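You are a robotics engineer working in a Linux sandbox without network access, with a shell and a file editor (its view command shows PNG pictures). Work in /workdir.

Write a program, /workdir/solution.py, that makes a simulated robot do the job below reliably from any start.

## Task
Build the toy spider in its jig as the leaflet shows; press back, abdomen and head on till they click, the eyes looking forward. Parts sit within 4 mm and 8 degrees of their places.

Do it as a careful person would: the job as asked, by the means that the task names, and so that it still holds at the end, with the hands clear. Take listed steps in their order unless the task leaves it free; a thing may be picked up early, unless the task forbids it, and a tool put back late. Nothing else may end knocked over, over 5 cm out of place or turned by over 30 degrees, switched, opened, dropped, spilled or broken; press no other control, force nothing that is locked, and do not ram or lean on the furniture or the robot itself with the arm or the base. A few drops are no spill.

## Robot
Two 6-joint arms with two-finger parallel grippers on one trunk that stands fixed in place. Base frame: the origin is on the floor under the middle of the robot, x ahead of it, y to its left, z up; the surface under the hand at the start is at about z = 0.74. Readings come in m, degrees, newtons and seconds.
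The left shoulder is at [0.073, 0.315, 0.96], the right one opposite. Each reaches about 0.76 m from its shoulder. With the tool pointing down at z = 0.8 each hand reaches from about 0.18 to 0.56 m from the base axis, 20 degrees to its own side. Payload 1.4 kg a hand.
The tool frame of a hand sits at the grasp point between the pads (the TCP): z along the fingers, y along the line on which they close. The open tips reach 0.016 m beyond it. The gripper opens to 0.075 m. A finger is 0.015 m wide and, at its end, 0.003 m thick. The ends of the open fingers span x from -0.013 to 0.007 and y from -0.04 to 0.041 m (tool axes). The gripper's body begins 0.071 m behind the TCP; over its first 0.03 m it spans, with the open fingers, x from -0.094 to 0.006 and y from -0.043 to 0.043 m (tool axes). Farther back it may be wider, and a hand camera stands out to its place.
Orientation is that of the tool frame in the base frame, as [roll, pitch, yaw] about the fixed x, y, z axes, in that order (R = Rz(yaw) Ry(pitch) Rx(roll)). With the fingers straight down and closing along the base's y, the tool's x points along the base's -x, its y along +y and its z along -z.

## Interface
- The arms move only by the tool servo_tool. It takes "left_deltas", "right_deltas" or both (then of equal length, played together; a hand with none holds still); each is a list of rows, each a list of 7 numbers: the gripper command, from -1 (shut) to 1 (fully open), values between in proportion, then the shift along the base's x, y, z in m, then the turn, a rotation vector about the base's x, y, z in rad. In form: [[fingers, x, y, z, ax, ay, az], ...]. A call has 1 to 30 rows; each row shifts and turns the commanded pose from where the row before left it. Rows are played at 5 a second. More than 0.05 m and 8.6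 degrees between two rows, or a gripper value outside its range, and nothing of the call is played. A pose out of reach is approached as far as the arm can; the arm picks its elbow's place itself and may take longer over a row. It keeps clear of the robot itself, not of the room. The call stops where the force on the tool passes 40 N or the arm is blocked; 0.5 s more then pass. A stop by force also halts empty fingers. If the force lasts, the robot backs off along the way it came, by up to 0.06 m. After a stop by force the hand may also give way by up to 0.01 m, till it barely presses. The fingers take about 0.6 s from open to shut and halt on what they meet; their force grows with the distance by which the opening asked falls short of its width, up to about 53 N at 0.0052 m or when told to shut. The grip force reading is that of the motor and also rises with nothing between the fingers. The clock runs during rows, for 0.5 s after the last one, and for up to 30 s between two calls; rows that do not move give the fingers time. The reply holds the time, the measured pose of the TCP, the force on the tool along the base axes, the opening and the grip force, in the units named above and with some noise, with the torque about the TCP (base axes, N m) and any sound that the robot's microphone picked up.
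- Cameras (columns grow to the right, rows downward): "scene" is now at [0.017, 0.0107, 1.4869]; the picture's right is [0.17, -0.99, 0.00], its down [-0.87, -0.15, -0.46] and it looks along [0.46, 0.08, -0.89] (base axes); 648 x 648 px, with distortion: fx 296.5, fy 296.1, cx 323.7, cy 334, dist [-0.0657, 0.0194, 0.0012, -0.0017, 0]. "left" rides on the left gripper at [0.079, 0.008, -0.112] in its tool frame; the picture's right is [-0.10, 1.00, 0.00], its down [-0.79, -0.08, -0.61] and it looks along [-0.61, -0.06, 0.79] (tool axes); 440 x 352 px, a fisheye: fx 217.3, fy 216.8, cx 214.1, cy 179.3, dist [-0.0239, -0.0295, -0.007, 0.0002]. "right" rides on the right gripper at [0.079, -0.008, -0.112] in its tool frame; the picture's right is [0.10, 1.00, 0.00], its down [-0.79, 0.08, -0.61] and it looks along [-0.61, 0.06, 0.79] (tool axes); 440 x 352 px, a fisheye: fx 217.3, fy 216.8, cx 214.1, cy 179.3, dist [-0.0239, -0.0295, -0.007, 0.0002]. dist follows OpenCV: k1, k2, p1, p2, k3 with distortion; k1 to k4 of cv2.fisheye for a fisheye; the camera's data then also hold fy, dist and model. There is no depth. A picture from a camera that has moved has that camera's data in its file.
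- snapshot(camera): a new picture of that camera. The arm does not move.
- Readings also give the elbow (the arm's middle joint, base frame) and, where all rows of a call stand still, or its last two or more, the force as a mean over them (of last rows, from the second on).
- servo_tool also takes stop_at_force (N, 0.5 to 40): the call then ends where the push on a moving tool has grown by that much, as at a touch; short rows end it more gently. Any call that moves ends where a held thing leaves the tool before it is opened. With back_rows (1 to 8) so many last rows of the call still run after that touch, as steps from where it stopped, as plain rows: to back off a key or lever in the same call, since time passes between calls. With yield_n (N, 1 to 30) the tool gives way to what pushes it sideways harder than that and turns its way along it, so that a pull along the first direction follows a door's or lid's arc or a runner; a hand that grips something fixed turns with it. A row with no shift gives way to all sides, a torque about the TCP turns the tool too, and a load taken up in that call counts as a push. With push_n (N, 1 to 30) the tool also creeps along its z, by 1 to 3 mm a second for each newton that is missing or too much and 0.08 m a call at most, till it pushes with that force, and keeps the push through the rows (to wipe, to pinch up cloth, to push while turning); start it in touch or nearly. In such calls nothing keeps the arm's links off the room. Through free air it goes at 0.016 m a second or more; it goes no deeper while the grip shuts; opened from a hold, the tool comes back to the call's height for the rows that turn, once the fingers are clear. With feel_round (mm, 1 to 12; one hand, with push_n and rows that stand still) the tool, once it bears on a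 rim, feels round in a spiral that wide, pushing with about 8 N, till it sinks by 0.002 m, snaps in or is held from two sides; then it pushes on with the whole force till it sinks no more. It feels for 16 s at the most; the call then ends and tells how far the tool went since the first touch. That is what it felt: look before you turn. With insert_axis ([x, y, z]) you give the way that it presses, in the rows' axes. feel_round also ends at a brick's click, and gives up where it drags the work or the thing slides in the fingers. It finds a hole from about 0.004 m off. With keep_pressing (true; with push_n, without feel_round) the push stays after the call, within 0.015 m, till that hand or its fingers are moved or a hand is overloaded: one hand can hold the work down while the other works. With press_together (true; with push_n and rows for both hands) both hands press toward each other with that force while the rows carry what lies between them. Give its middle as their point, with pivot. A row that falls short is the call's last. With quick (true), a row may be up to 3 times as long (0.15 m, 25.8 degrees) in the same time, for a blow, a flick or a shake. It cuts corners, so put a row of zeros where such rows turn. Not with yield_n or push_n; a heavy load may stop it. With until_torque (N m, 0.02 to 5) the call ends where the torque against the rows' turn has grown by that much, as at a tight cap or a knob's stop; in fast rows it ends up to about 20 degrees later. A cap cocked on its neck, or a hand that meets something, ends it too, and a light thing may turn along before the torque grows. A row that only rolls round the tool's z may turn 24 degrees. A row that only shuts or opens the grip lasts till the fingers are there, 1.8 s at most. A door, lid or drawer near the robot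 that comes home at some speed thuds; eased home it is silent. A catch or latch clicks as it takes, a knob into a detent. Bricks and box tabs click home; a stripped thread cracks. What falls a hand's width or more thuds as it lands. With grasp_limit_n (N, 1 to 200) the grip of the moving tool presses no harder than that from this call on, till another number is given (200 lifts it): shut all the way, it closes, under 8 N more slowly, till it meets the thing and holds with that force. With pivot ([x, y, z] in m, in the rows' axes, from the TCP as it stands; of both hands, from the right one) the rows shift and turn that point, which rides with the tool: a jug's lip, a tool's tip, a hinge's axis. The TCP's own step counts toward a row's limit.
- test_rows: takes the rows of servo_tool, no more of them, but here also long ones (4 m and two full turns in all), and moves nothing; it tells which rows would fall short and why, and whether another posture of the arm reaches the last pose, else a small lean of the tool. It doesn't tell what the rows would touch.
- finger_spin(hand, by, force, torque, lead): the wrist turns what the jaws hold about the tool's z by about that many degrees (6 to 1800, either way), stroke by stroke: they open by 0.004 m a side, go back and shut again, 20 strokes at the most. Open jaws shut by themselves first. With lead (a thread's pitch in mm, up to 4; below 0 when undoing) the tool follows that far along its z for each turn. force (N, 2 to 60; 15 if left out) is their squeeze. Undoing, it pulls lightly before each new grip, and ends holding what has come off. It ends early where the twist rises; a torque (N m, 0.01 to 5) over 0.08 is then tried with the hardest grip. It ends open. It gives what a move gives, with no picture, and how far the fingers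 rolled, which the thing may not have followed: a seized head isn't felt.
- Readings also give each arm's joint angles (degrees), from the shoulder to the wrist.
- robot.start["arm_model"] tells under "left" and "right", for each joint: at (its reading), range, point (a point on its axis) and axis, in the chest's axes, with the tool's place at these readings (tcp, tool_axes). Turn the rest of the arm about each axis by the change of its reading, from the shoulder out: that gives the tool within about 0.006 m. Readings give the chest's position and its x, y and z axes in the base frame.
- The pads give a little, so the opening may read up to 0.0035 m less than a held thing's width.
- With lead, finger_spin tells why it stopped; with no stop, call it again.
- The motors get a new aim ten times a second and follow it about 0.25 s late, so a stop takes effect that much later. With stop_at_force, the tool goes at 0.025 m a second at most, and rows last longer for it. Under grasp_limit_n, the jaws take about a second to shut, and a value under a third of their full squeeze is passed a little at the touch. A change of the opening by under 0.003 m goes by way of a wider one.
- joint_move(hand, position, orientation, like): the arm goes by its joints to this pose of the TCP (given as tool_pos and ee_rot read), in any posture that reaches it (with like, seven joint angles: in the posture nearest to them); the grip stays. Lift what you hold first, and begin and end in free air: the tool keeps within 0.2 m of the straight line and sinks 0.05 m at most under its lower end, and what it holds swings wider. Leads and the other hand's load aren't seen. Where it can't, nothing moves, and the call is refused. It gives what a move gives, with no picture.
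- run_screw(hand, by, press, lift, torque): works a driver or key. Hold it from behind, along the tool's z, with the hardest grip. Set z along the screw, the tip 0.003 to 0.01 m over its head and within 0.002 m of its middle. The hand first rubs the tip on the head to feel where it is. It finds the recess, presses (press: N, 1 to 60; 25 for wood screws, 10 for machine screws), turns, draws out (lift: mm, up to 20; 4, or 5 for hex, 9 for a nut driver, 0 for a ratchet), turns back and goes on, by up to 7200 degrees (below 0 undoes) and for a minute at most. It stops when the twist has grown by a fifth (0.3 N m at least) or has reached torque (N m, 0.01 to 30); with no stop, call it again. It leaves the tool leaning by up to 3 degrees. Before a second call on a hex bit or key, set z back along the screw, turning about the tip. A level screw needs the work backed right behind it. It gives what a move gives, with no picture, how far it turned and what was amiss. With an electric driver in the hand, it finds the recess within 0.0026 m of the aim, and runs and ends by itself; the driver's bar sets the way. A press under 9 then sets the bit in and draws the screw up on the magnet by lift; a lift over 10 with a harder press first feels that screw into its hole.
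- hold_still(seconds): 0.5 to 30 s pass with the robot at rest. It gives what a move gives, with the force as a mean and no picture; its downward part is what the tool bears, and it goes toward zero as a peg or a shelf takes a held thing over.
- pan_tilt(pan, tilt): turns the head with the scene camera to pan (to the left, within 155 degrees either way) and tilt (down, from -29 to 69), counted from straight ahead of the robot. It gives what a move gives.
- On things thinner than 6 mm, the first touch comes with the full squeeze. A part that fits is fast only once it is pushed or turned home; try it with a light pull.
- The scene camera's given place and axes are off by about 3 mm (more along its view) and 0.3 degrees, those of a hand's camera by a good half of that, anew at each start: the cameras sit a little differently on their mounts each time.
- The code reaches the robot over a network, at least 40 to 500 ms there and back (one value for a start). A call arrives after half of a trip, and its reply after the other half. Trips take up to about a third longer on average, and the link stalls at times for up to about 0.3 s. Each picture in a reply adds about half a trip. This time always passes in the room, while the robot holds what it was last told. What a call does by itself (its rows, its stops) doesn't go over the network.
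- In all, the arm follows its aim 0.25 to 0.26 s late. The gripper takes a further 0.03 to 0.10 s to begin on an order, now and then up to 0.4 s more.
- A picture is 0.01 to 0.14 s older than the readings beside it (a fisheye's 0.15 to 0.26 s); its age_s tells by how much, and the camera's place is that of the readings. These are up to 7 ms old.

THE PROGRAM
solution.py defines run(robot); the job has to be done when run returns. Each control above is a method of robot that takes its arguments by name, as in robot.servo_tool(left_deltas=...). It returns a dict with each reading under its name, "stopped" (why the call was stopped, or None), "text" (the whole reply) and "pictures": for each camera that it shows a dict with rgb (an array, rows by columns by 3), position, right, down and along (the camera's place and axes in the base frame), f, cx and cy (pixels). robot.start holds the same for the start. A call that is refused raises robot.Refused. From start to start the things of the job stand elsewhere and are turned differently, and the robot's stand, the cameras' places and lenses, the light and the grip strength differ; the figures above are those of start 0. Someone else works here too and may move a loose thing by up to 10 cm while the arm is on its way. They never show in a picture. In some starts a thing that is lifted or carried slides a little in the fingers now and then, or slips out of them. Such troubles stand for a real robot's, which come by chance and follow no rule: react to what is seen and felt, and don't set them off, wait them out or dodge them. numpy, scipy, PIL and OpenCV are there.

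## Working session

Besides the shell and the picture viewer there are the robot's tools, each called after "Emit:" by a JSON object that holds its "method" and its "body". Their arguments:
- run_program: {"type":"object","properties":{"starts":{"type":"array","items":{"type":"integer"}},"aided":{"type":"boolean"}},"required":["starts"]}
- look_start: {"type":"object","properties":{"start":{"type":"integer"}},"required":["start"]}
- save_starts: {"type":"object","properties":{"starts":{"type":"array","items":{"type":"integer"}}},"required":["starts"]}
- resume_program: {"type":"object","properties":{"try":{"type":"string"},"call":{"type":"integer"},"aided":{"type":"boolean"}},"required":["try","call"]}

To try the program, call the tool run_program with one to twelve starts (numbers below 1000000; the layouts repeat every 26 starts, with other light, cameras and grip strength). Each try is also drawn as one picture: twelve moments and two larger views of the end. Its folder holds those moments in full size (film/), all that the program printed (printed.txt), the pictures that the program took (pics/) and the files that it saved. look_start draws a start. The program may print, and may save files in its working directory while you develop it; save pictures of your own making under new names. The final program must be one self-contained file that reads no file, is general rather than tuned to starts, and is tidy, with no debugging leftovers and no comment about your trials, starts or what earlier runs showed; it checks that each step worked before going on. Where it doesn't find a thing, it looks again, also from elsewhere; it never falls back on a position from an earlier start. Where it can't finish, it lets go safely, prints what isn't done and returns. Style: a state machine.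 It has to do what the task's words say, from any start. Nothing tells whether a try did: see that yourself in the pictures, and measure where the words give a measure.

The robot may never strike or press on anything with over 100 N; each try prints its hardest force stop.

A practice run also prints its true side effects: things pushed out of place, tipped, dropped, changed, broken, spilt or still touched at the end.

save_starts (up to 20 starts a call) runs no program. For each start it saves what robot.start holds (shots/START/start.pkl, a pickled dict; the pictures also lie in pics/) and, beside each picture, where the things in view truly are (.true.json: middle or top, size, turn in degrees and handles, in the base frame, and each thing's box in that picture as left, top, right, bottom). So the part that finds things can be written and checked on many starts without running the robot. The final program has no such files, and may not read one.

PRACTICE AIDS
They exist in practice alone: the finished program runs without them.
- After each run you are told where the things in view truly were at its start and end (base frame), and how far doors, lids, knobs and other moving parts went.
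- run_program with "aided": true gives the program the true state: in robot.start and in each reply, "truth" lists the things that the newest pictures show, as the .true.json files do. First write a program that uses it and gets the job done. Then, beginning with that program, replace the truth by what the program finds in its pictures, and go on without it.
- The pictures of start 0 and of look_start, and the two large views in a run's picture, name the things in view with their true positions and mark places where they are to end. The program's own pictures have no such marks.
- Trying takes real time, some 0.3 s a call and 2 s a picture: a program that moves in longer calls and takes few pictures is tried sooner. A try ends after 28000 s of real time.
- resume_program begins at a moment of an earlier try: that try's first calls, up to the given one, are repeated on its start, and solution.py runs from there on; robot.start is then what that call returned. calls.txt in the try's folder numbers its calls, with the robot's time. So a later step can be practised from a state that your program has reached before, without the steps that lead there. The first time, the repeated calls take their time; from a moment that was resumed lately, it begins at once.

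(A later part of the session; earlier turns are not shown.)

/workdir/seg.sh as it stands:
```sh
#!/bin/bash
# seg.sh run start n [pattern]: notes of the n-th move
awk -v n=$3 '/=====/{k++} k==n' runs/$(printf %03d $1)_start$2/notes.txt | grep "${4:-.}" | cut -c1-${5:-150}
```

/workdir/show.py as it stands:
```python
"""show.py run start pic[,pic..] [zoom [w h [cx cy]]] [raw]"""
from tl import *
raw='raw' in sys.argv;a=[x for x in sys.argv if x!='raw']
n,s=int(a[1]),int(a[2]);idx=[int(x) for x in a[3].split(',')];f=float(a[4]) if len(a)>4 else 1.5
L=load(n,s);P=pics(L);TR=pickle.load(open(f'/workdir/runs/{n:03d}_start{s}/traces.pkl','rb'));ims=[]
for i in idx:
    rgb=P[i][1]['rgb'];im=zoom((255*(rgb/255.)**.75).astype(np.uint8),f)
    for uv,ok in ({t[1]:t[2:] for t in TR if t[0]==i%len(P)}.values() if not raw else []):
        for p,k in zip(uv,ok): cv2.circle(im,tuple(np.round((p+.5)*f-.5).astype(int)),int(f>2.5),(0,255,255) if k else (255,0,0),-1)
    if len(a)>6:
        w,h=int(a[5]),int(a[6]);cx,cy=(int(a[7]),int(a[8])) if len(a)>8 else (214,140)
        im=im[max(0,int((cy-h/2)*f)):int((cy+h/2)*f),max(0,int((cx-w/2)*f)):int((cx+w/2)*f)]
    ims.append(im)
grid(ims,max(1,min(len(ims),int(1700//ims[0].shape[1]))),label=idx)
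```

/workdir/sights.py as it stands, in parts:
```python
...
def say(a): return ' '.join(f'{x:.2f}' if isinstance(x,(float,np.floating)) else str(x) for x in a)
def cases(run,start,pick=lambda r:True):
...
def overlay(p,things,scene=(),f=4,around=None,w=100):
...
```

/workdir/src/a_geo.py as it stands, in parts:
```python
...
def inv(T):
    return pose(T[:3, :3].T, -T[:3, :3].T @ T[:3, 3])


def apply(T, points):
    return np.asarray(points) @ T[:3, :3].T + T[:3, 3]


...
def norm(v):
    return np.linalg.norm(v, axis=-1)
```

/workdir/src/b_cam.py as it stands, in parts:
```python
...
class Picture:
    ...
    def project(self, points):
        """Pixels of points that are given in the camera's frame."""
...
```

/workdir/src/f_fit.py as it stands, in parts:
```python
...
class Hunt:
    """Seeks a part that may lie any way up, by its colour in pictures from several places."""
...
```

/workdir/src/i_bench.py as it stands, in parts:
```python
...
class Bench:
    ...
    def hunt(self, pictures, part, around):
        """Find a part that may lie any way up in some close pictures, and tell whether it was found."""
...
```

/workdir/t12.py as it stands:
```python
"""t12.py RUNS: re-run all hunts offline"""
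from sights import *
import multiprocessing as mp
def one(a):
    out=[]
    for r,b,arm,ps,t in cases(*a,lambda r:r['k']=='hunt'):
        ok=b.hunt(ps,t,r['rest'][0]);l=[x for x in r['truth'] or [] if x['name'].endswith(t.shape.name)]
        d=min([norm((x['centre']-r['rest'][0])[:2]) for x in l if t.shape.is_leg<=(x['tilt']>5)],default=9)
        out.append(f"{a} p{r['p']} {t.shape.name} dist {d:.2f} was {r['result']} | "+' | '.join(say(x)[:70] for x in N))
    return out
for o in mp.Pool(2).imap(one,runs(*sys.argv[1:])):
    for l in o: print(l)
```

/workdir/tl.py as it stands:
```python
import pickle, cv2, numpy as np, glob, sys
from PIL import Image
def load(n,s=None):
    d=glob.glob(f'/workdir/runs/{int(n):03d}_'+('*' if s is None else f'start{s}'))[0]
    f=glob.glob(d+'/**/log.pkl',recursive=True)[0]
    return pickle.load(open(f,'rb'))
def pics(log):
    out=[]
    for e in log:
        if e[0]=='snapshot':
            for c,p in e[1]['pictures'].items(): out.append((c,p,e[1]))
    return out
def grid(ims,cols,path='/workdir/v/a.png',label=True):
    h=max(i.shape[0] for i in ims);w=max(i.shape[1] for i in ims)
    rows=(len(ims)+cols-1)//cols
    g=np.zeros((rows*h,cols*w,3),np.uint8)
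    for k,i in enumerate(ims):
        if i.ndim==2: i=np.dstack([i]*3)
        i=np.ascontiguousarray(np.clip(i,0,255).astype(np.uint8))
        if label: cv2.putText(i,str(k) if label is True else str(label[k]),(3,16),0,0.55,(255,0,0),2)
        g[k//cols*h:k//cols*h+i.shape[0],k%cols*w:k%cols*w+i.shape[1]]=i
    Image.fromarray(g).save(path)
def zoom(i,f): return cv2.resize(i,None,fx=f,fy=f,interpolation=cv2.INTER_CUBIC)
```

```bash
cd /workdir; python3 summ.py 20 | cut -c1-700; python3 grab.py 20 & cd /workdir; awk '/DROP/{f=1} f' runs/020_start2/notes.txt | grep -v "settle\|STATE\|miss\|MISS" | cut -c1-190 | head -60; wait
```

```text
0 t=913  | shLr23 <c36 None heard: thud> [c36 p9 the short leg slipped out of the fingers] | shLr23. | shLr23. | shRr56. | shLr51.. | loRr51 [c178 p49 the long leg slipped out of the fingers] | loRr51. | loRS37 | loRS37 [c290 p79 SLID 0.33 0.38] [c296 p82 the jig was not recognised] [c306 p86 the jig was not recognised] [c320 p87 the long leg did not come down on the table] [c334 p88 the long leg did not come down on the table] 
   => n=10 backz=0.752 worst mm,yaw,tilt=[474.5  42.   86. ]
11 t=988  | shLr32 [c36 p9 the short leg slipped out of the fingers] | shLr32. | shLS37 [c80 p22 the short leg is not seen where it was] | shLS37 [c96 p26 the short leg is not seen where it was] | shLS59 [c110 p29 the short leg is not seen where it was] | shLS37 [c122 p32 the short leg is not seen where it was] | shLS52 [c136 p36 the short leg does not lie as was thought] | shLS59 [c141 p37 the short leg is not seen where it was] | shLS37 [c176 p46 the short leg is not seen in the fingers] [c181 p47 the short leg is not seen in the fingers] [c185 p48 the short leg is not seen in the fingers] [c189 p49 the short leg is not seen in the fingers] | shLr51.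 | shRr32. | shRr37. | loRr31 [c338 p81 
   => n=10 backz=0.752 worst mm,yaw,tilt=[146.4   2.    0. ]
13 t=192  | shLr15 <c36 None heard: thud> [c36 p9 the short leg slipped out of the fingers] | shLr19.. | shLF25. [c100 p27 the short leg is not seen in its place] 
   => n=10 backz=0.752 worst mm,yaw,tilt=[435. 234. 100.]
2 t=449  | shLr32 [c34 p9 the short leg slipped out of the fingers] | shRr23. | shLS37 [c83 p22 the short leg is not seen in the fingers] [c90 p24 the short leg does not lie as was thought] [c94 p25 SLID 0.30 0.37] 
   => n=10 backz=0.752 worst mm,yaw,tilt=[334.1  92.   86. ]
5 t=460  | shLr15 [c35 p9 the short leg slipped out of the fingers] | shLr15. | shLS53 [c79 p22 the short leg is not seen in the fingers] [c83 p23 the short leg is not seen in the fingers] [c87 p24 the short leg is not seen in the fingers] [c91 p25 the short leg is not seen in the fingers] 
   => n=10 backz=0.752 worst mm,yaw,tilt=[403. 234.  86.]
9 t=411  | shLr23 [c34 p9 the short leg slipped out of the fingers] | shLr23. | shLS52 | shLS59 | shLS63 | shL~S0 | shLS55 | shLS37 [c123 p30 the fingers missed the short leg] | shRF45. | shRS37 [c155 p38 the short leg is not seen where it was] | shRr27. | shRS44 | shRS44 [c193 p49 the short leg is not seen where it was] | shRS44 [c205 p52 the short leg is not seen where it was] 
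   => n=10 backz=0.752 worst mm,yaw,tilt=[424.8 181.   86. ]
c33 p9 DROP short leg [385.6 188.2 823.8]
c34 p9 TROUBLE the short leg slipped out of the fingers
c44 p11 align [0. 0. 0.] 179.17
c44 p11 hunt [(1.06, 0.58, 31), (1.06, 0.57, 31), (1.04, 0.55, 31), (1.02, 0.55, 31), (1.02, 0.53, 31)]
c44 p11 FOUND 31.00 0.00 TRUE d[-13.4   8.5  13.5] z0.751 dyaw -109 tilt 86
c46 p11 ===== short leg right True 16 14.00 22.89
c50 p12 loose 0.97 rack [ 0.7  0.4 -5.1 -0.5 -0.2  0.1] part [-0.4 -2.   0.   0.   0.  -0.3] 
c50 p12 loose 0.88 short leg [ 0.   0.1 -0.2 -0.   0.  -0. ] part [-0.3 -0.4 -0.2  0.  -0.6 -0.5] TRUE d[ 1.7 -0.1  0.1] z0.775 dyaw 0 tilt 0
c52 p13 loose 0.95 rack [ 0.   0.1 -0.1 -0.   0.1  0. ] part [-0.1 -0.4  0.  -0.  -0.  -0.1] 
c52 p13 loose 0.86 short leg [ 0.  0. -0.  0. -0. -0.] part [-0.5 -0.5  0.3 -0.2 -0.6 -0.5] TRUE d[ 1.9  0.2 -0.2] z0.775 dyaw 0 tilt 0
c53 p13 at grasp [ 0.2 -1.6  1.5 -0.3  0.1 -0.2] 1.60
c54 p13 closed 13.30 1.60
c56 p14 held 0.71 [-0.1  0.1 -0.7 -0.2  0.6 -0.4] 13.30
c56 p14 lifted TRUE d[ 2.1 -1.1 -0.1] z0.791 dyaw 0 tilt 3
c56 p14 loose 0.97 rack [ 0.2  0.  -0.8  0.4  0.1 -0. ] part [-0.9  1.9  0.   0.  -0.   0.1] 
c59 p15 held 0.92 [ 0.3 -0.  -1.  -0.3  0.2 -0.7] 13.30
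c59 p15 jig 0.94 0.96 [-0.5  0.4  4.2  0.3  0.2 -0. ] belly [ 0.4 -0.3  0.1]
c59 p15 load [-2.7  1.9 77.7  0.1  0.1 -0.1] TRUE d[ 2.1  1.  -0.7] z0.852 dyaw -1 tilt 1
c61 p16 held 0.94 [ 0.3  0.2 -0.7 -0.   0.  -0.6] 13.30
c61 p16 jig 0.93 0.93 [-0.6  0.9  1.3  0.1 -0.1  0.2] belly [ 0.3 -0.3  0.1]
c61 p16 load [-1.   0.8 15.7 -0.1  0.6  0.2] TRUE d[ 2.7  1.4 -0.4] z0.79 dyaw -0 tilt 1
c65 p16 PECK 0 4.08 0.70
c66 p16 home -0.23 3.44
c67 p17 held 0.94 [ 0.  -0.  -0.5 -0.1  0.4 -0.6] 13.30
c67 p17 jig 0.93 0.93 [ 0.1 -0.1  0.5  0.1  0.  -0. ] belly [ 0.3 -0.2 -0. ]
c67 p17 load [ 0.4 -1.3  0.   0.1 -0.5  0.3] TRUE d[ 2.3  0.8 -0.4] z0.775 dyaw -1 tilt 0
c70 p18 jig 0.94 0.94 [-0.4 -0.3 -1.5 -0.1  0.1 -0. ] belly [ 0.4 -0.1 -0. ]
c70 p18 FITTED short leg 0.95 [ 0.6 -0.2  0.6  0.4 -0.5 -0. ] TRUE d[ 3.  1. -1.] z0.775 dyaw 0 tilt 0
c72 p18 ===== short leg left True 37 6.00 36.84
c75 p19 loose 0.56 short leg [-0.   0.1 -0.3 -0.   0.   0. ] part [ 0.4  3.4  0.2  3.9 -0.4 -1. ] TRUE d[-13.4   7.3  14.3] z0.751 dyaw -110 tilt 86
c77 p20 loose 0.51 short leg [-0.  -0.  -0.2 -0.  -0.  -0. ] part [-8.3  1.2 -1.1  0.5  3.5  5.8] TRUE d[-8.2  8.7 14. ] z0.751 dyaw -117 tilt 86
c79 p21 loose 0.51 short leg [-0.  -0.  -0.2 -0.  -0.  -0. ] part [-2.3  0.3 -0.9  2.4  4.3 -1.6] TRUE d[-7.4  8.9 14.1] z0.751 dyaw -117 tilt 86
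c80 p21 at grasp [-0.6 -0.9  0.6  0.7 -0.1 -0.3] 1.80
c81 p21 closed 5.10 1.96
c83 p22 held 0.22 [ 0.5 -0.2 -0.9 -0.8 -0.2 -0.5] 5.10
c83 p22 lifted TRUE d[-8.   8.2 13.8] z0.772 dyaw -115 tilt 87
c83 p22 TROUBLE the short leg is not seen in the fingers
c88 p23 held 0.33 [ 1.   0.2 -0.6  2.4 -0.7 -1.1] 5.10
c88 p23 jig 0.91 0.82 [-0.3  2.1  0.9  0.2  0.3  0.3] belly [-0.2  0.   0. ]
c88 p23 load [ 4.3  0.9 78.9  3.7  0.3  0.1] TRUE d[15.7  9.4 11.2] z0.865 dyaw -113 tilt 67
c90 p24 held 0.27 [ 1.1  0.3 -0.7  2.2 -1.1 -1.1] 5.10
c90 p24 jig 0.90 0.66 [-0.6 -1.1 -0.2  0.1  0.1 -0.3] belly [-0.2  0.4  0. ]
c90 p24 load [ 0.5  1.1 14.4  0.2 -0.1 -0.1] TRUE d[15.3  8.  12.5] z0.802 dyaw -114 tilt 69
c90 p24 TROUBLE the short leg does not lie as was thought
c94 p25 held 0.37 [-10.2   0.3   5.2   2.9  10.3  -2.2] 5.10
c94 p25 SLID 0.30 0.37
c94 p25 load [ -4.    1.9  74.9   1.1 -10.7   0.4] TRUE d[16.6 14.5  7.2] z0.858 dyaw -115 tilt 69
c96 p25 down 786.48 1.33
c97 p25 down 784.98 1.95
c98 p25 down 782.00 2.27
c99 p25 down 780.41 2.28
c100 p25 down 779.51 4.10
c101 p25 down 779.10 5.91
c115 p27 align [-0.8 -0.8  0. ] 83.56
c115 p27 hunt [(0.46, 0.47, 87), (0.45, 0.51, 83), (0.43, 0.42, 51), (0.41, 0.48, 92), (0.41, 0.43, 48)]
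c125 p29 align [0.8 0.  0. ] 210.44
c125 p29 hunt []
c135 p31 align [-1.6  0.   0. ] 82.23
c135 p31 hunt [(0.29, 0.44, 67), (0.26, 0.42, 66), (0.23, 0.41, 66), (0.14, 0.43, 70), (0.14, 0.37, 69)]
c143 p33 align [0.  0.  0.8] 183.91
```

```bash
cd /workdir && cat > t13.py <<'E'
"""t13.py run:start:p ...: view hunts (overlay + mask)"""
from sights import *
ims=[]
for a in sys.argv[1:]:
    run,s,pn=map(int,a.split(':'))
    for r,b,arm,ps,t in cases(run,s,lambda r:r['k']=='hunt' and r['p']==pn):
        ok=b.hunt(ps,t,r['rest'][0]);print(a,' | '.join(say(x)[:100] for x in N))
        l=min([x for x in r['truth'] if x['name'].endswith(t.shape.name) and t.shape.is_leg<=(x['tilt']>5)],key=lambda x:norm((x['centre']-r['rest'][0])[:2]));c=np.array(l['centre'])
        scene=[x for x in b.things if x is not t];H=Hunt(ps,t.shape,scene+[b.leaflet])
        for p,m in zip(ps,H.masks):
            ims.append(cv2.resize(overlay(p,[t]*ok,scene,3,c,130),(390,390)))
        u,v=p.project(apply(inv(p.pose),c)).astype(int);ims.append(cv2.resize(np.dstack([(m[max(0,v-65):v+65,max(0,u-65):u+65]*255).astype(np.uint8)]*3),(390,390)))
        ims.append(cv2.resize(p.rgb.astype(np.uint8),(390,390)))
grid(ims,4)
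E
python3 t12.py 20 | grep -v "dist 0.[1-9]\|dist 9" | sed 's/| align[^|]*//' | cut -c1-210; python3 t13.py 20:2:11 20:2:27 20:5:11
```

```text
(20, 0) p90 long leg dist 0.04 was False | hunt [(1.35, 0.35, 28), (1.34, 0.34, 33), (1.32, 0.32, 31), (1.31, 0.3
(20, 0) p96 long leg dist 0.03 was False | hunt [(1.3, 0.3, 97), (1.25, 0.25, 77), (1.24, 0.24, 25), (1.23, 0.23,
(20, 11) p11 short leg dist 0.05 was True | hunt [(1.15, 0.57, 28), (1.14, 0.57, 30), (1.14, 0.57, 29), (1.12, 0.5 | FOUND 28.35 0.00 TRUE d[-22.1   4.8  12.9] z0.75 dyaw -112 tilt 82
(20, 11) p13 short leg dist 0.02 was True | hunt [(0.97, 0.51, 38), (0.95, 0.49, 39), (0.94, 0.49, 37), (0.93, 0.4 | FOUND 37.80 0.00 TRUE d[-19.1   7.4  10.9] z0.75 dyaw -107 tilt 82
(20, 11) p24 short leg dist 0.02 was True | hunt [(1.0, 0.58, 34), (0.99, 0.57, 38), (0.98, 0.56, 37), (0.95, 0.53 | FOUND 34.18 0.00 TRUE d[-21.2   7.2  14.2] z0.75 dyaw -109 tilt 82
(20, 11) p28 short leg dist 0.02 was True | hunt [(0.96, 0.51, 59), (0.96, 0.53, 37), (0.96, 0.53, 37), (0.95, 0.5 | FOUND 59.27 0.00 TRUE d[-4.  -0.3  1.8] z0.75 dyaw -5 tilt 82
(20, 11) p31 short leg dist 0.02 was True | hunt [(0.98, 0.54, 37), (0.95, 0.51, 37), (0.95, 0.51, 55), (0.91, 0.4 | FOUND 37.05 0.00 TRUE d[-19.1   7.9  10.9] z0.75 dyaw -107 tilt 82
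(20, 11) p34 short leg dist 0.02 was True | hunt [(1.01, 0.55, 51), (0.97, 0.54, 38), (0.97, 0.52, 53), (0.96, 0.5 | FOUND 51.07 0.00 TRUE d[-6.5 -5.   7.8] z0.75 dyaw -18 tilt 82
(20, 11) p39 short leg dist 0.03 was False | hunt [(0.91, 0.49, 38), (0.9, 0.48, 39), (0.9, 0.48, 37), (0.85, 0.4, 
(20, 11) p43 short leg dist 0.03 was True | hunt [(0.99, 0.58, 34), (0.98, 0.55, 36), (0.98, 0.55, 36), (0.96, 0.5 | FOUND 33.83 0.00 TRUE d[-20.5   6.9  12.6] z0.75 dyaw -109 tilt 82
(20, 11) p51 short leg dist 0.04 was False | hunt [(0.6, 0.43, 44), (0.6, 0.43, 43), (0.56, 0.41, 43), (0.51, 0.39,
(20, 11) p55 short leg dist 0.07 was True | hunt [(0.34, 0.54, 17), (0.31, 0.52, 16), (0.2, 0.46, 32), (0.18, 0.39 | FOUND 16.62 0.00 TRUE d[ 9.2  7.1 15.2] z0.745 dyaw -121 tilt 86
(20, 11) p57 short leg dist 0.02 was True | hunt [(0.94, 0.95, 86), (0.66, 0.59, 61), (0.55, 0.47, 49), (0.52, 0.4 | FOUND 86.03 0.50 TRUE d[-2.2 -2.   0.1] z0.745 dyaw 1 tilt 86
(20, 11) p134 back dist 0.00 was True | hunt [(1.79, 0.97, 178), (1.76, 0.96, 1), (1.76, 0.96, 1), (1.74, 0.96 | FOUND 177.68 0.00 TRUE d[-1.9 -0.7 13.4] z0.752 dyaw 16 tilt 0
(20, 13) p11 short leg dist 0.02 was True | hunt [(1.21, 0.71, 21), (1.2, 0.66, 27), (1.2, 0.64, 26), (1.18, 0.62, | FOUND 20.97 0.00 TRUE d[-17.4   8.8  17.8] z0.75 dyaw -124 tilt 84
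(20, 13) p29 short leg dist 0.03 was True | hunt [(1.1, 0.58, 47), (1.09, 0.56, 51), (1.07, 0.52, 36), (1.06, 0.54 | FOUND 46.81 0.00 TRUE d[-5.7  6.3 10.9] z0.751 dyaw 31 tilt 86
(20, 2) p11 short leg dist 0.03 was True | hunt [(1.06, 0.58, 31), (1.06, 0.57, 31), (1.04, 0.55, 31), (1.02, 0.5 | FOUND 31.00 0.00 TRUE d[-13.4   8.5  13.5] z0.751 dyaw -109 tilt 86
(20, 2) p27 short leg dist 0.04 was False | hunt [(0.46, 0.47, 87), (0.45, 0.51, 83), (0.43, 0.42, 51), (0.41, 0.4
(20, 5) p11 short leg dist 0.04 was True | hunt [(1.06, 0.65, 35), (1.01, 0.59, 36), (0.99, 0.59, 36), (0.98, 0.5 | FOUND 35.08 0.00 TRUE d[-18.1  14.6  13.7] z0.75 dyaw -105 tilt 82
(20, 5) p27 short leg dist 0.04 was False | hunt [(0.63, 0.45, 53), (0.61, 0.43, 52), (0.58, 0.42, 60), (0.57, 0.4
(20, 5) p33 short leg dist 0.02 was False | hunt [(0.55, 0.48, 48), (0.52, 0.44, 26), (0.51, 0.44, 28), (0.49, 0.4
(20, 9) p11 short leg dist 0.05 was True | hunt [(1.31, 0.78, 47), (1.27, 0.74, 46), (1.25, 0.72, 46), (1.09, 0.6 | FOUND 47.02 0.00 TRUE d[-9.1 -2.9 12.9] z0.75 dyaw -30 tilt 82
(20, 9) p27 short leg dist 0.03 was True | hunt [(0.8, 0.56, 61), (0.8, 0.56, 61), (0.76, 0.53, 61), (0.71, 0.58, | FOUND 61.17 0.00 TRUE d[10.2  3.   9.1] z0.745 dyaw -159 tilt 86
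(20, 9) p40 short leg dist 0.03 was True | hunt [(0.84, 0.57, 61), (0.84, 0.57, 61), (0.82, 0.57, 61), (0.73, 0.5 | FOUND 60.90 0.00 TRUE d[10.9  2.9  7.4] z0.745 dyaw -158 tilt 86
(20, 9) p51 short leg dist 0.03 was True | hunt [(0.76, 0.52, 61), (0.74, 0.5, 60), (0.7, 0.47, 59), (0.61, 0.52, | FOUND 60.51 0.00 TRUE d[11.2  3.   7.8] z0.745 dyaw -159 tilt 86
(20, 9) p54 short leg dist 0.02 was True | hunt [(0.77, 0.59, 68), (0.7, 0.44, 59), (0.7, 0.44, 59), (0.64, 0.39, | FOUND 68.22 0.00 TRUE d[2.8 0.8 9.8] z0.745 dyaw 6 tilt 86
20:2:11 align [0. 0. 0.] 179.17 | hunt [(1.06, 0.58, 31), (1.06, 0.57, 31), (1.04, 0.55, 31), (1.02, 0.55, 31), (1.02, 0.53, 31)] | FOUND 31.00 0.00 TRUE d[-13.4   8.5  13.5] z0.751 dyaw -109 tilt 86
20:2:27 align [-0.8 -0.8  0. ] 83.56 | hunt [(0.46, 0.47, 87), (0.45, 0.51, 83), (0.43, 0.42, 51), (0.41, 0.48, 92), (0.41, 0.43, 48)]
20:5:11 align [0. 0. 0.] 279.25 | hunt [(1.06, 0.65, 35), (1.01, 0.59, 36), (0.99, 0.59, 36), (0.98, 0.57, 40), (0.96, 0.55, 37)] | FOUND 35.08 0.00 TRUE d[-18.1  14.6  13.7] z0.75 dyaw -105 tilt 82
```

View /workdir/v/a.png

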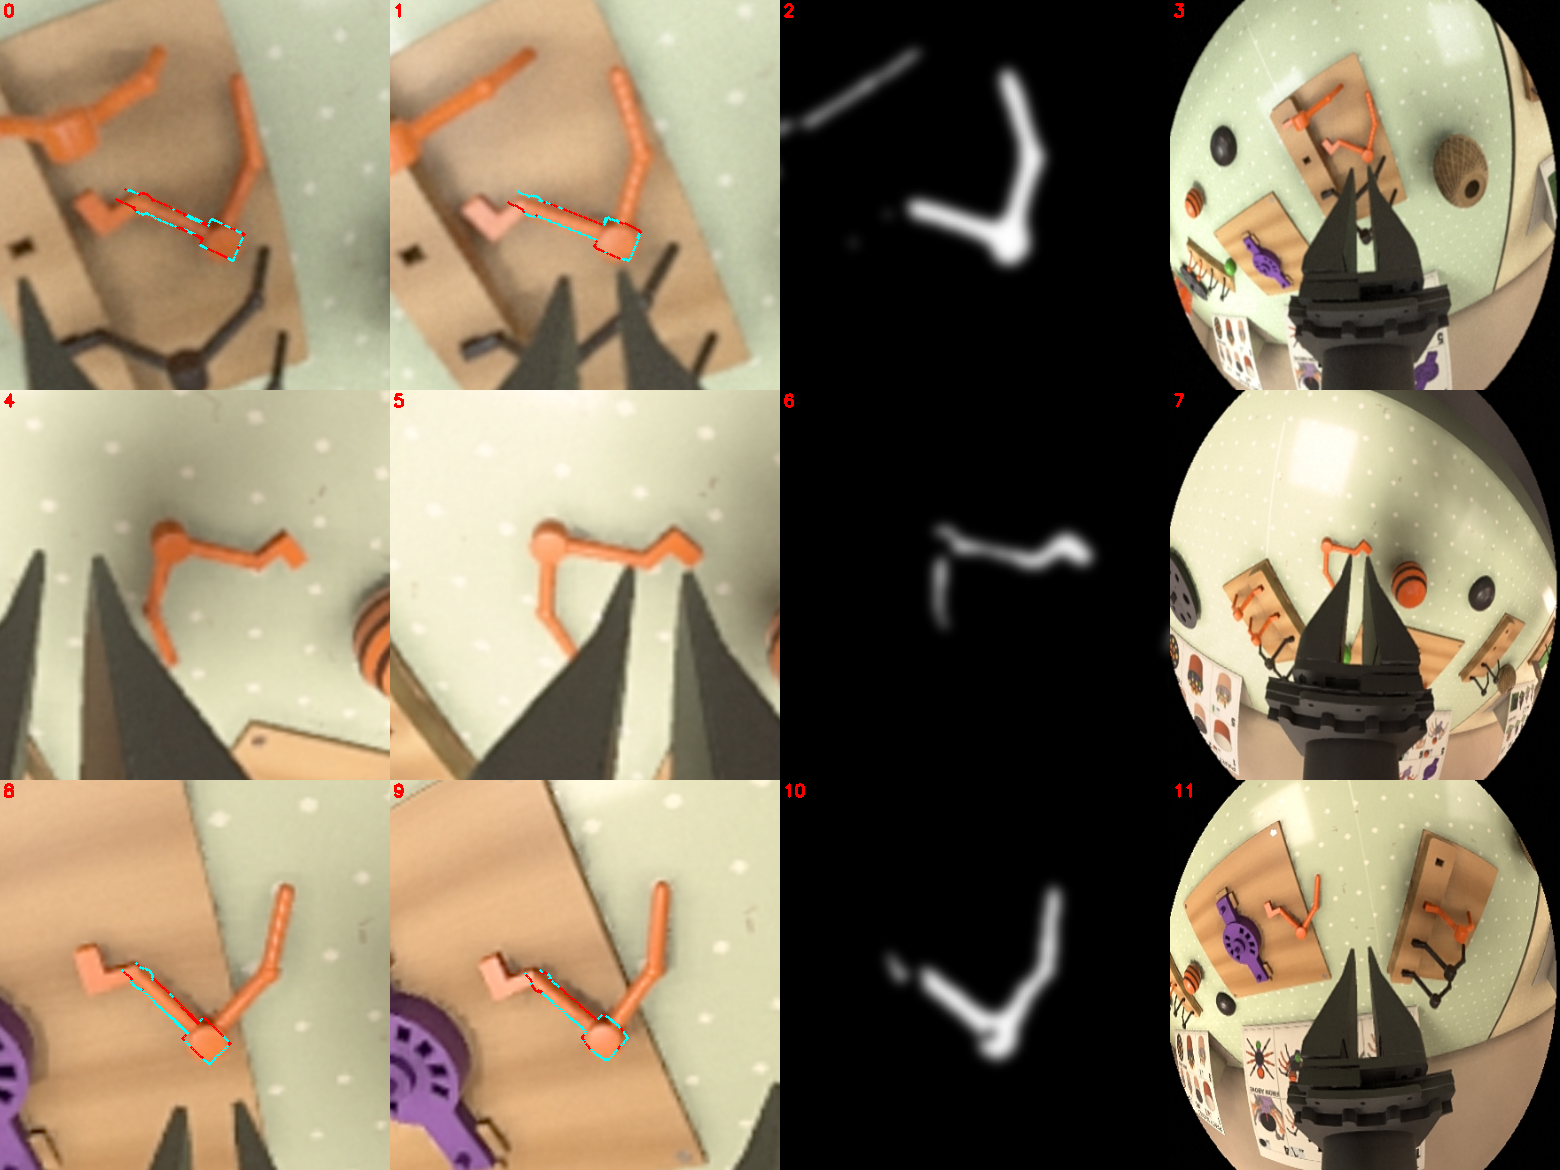

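```bash
cd /workdir && (./seg.sh 20 0 8 . 170; ./seg.sh 20 0 9 . 170) | grep -v "settle\|miss \| down " | head -48; python3 show.py 20 0 74,76,78,79,80,82 1.2
```

```text
c270 p72 ===== long leg right True 35 6.00 36.54
c270 p72 STATE APPROACH t=544
c274 p73 loose 0.70 long leg [ 0.1 -0.1  0.7 -0.  -0.1  0. ] part [-11.   -9.   -4.2   1.4   5.1  -7. ] TRUE d[ -5.  -11.2   1.6] z0.777 dyaw 137 tilt 0
c274 p73 STATE CHOOSE t=552
c274 p73 STATE PLAN t=552
c274 p73 ===== long leg right True 35 6.00 36.54
c274 p73 STATE APPROACH t=552
c277 p74 loose 0.71 long leg [-0.   0.  -0.6  0.   0.   0. ] part [-6.1 -2.   1.2 -3.3  0.1 -6.9] TRUE d[ -2.7 -13.8   2.1] z0.777 dyaw 144 tilt 0
c277 p74 STATE PICK t=556
c279 p75 loose 0.74 long leg [ 0.  -0.   0.3  0.  -0.   0. ] part [ 5.1 -5.5  2.  -2.2 -1.6  1.2] TRUE d[-6.8 -8.2  2.2] z0.777 dyaw 142 tilt 0
c281 p76 loose 0.75 long leg [ 0.1 -0.1 -0.1  0.   0.   0. ] part [ 1.8  0.1  2.7 -1.8 -2.8  0.8] TRUE d[-7.8 -8.1  2. ] z0.777 dyaw 142 tilt 0
c281 p76 MISS 0.88
c282 p76 at grasp [ 1.4  1.6 -1.2 -0.5  0.4  0.4] 1.20
c283 p76 closed 5.20 1.28
c283 p76 STATE LIFT t=566
c285 p77 held 0.31 [ 0.3 -0.2  2.4  0.2 -0.4 -1.2] 5.20
c285 p77 lifted TRUE d[-8.7 -8.2  2.3] z0.797 dyaw 141 tilt 0
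c285 p77 STATE CARRY t=569
c288 p78 held 0.33 [-0.3 -0.7  2.1 -2.8 -3.5  0.6] 5.20
c288 p78 jig 0.95 0.81 [ 1.1  3.2  1.9  0.1 -0.3 -0.2] belly [ 0.4  0.4 -0.1]
c288 p78 load [-4.5  0.2 86.4 -3.5  4.1  0.7] TRUE d[ 10.  -17.    4.4] z0.865 dyaw 141 tilt 26
c288 p78 STATE AIM t=576
c290 p79 held 0.38 [ -8.6  -0.5  16.9  -4.4 -15.1   1.5] 5.20
c290 p79 SLID 0.33 0.38
c290 p79 jig 0.95 0.75 [-1.6  0.5  0.7  0.  -0.1  0.1] belly [0.2 0.3 0.9]
c290 p79 load [-20.8  -1.8  28.2  -1.4  12.3  -0.6] TRUE d[ -2.6 -29.3   7.1] z0.803 dyaw 141 tilt 31
c292 p80 held 0.46 [ -7.6  -0.8  17.   -5.9 -15.3   1.7] 5.20
c292 p80 jig 0.95 0.84 [-4.7 -2.5 -1.9  0.1  0.1 -0.1] belly [0.  0.1 0.3]
c292 p80 load [10.9 -1.4 16.  -1.6  0.8  1.1] TRUE d[ -0.5 -28.1  11.3] z0.804 dyaw 141 tilt 38
c294 p81 held 0.47 [ -6.9  -1.3  17.2  -8.1 -14.7   1.7] 5.20
c294 p81 jig 0.96 0.75 [ 0.3 -0.5 -0.4 -0.  -0.   0. ] belly [-0.5 -0.1  0.5]
c294 p81 load [17.2 -1.9  5.  -2.  -1.1  1. ] TRUE d[  0.3 -27.   13.9] z0.797 dyaw 140 tilt 40
c296 p82 held 0.40 [ -6.1  -1.8  17.2 -10.4 -15.6   1.4] 5.20
c296 p82 jig 0.01 0.03 [ 3.9  4.1 -0.7 -1.4  3.6  0.4] belly [-0. -0.  0.]
c296 p82 TROUBLE the jig was not recognised
c296 p82 STATE RECOVER t=592
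c297 p82 STATE CARRY t=595
c300 p83 held 0.41 [ -5.7  -2.   16.8 -12.1 -16.    1.1] 5.20
c300 p83 jig 0.96 0.89 [ 2.9  0.8 -0.8  0.4 -0.1 -0.1] belly [ 0.3  0.7 -0.1]
c300 p83 load [45.2 -3.  77.3 -2.   0.5  1.7] TRUE d[  0.6 -26.8  14.8] z0.869 dyaw 137 tilt 43
c300 p83 STATE AIM t=597
c302 p84 held 0.51 [ -5.5  -2.3  16.5 -13.5 -16.2   0.7] 5.20
c302 p84 jig 0.95 0.77 [-1.5  0.4 -0.4 -0.3  0.1  0.1] belly [-0.1 -0.1 -0.1]
c302 p84 load [29.6 -6.1  2.1 -1.4 -1.8  1.1] TRUE d[  1.2 -26.1  15.2] z0.796 dyaw 136 tilt 46
c304 p85 held 0.49 [ -5.3  -2.4  16.2 -14.4 -16.5   0.3] 5.20
c304 p85 jig 0.95 0.76 [ 0.3  0.9  1.3  0.2 -0.2  0. ] belly [0.1 0.4 0.3]
c304 p85 load [22.3 -3.1 16.5 -0.7  0.5  0.8] TRUE d[  0.  -27.   15.5] z0.809 dyaw 135 tilt 46
c306 p86 held 0.50 [ -5.   -2.7  15.9 -15.7 -16.5   0.1] 5.20
```

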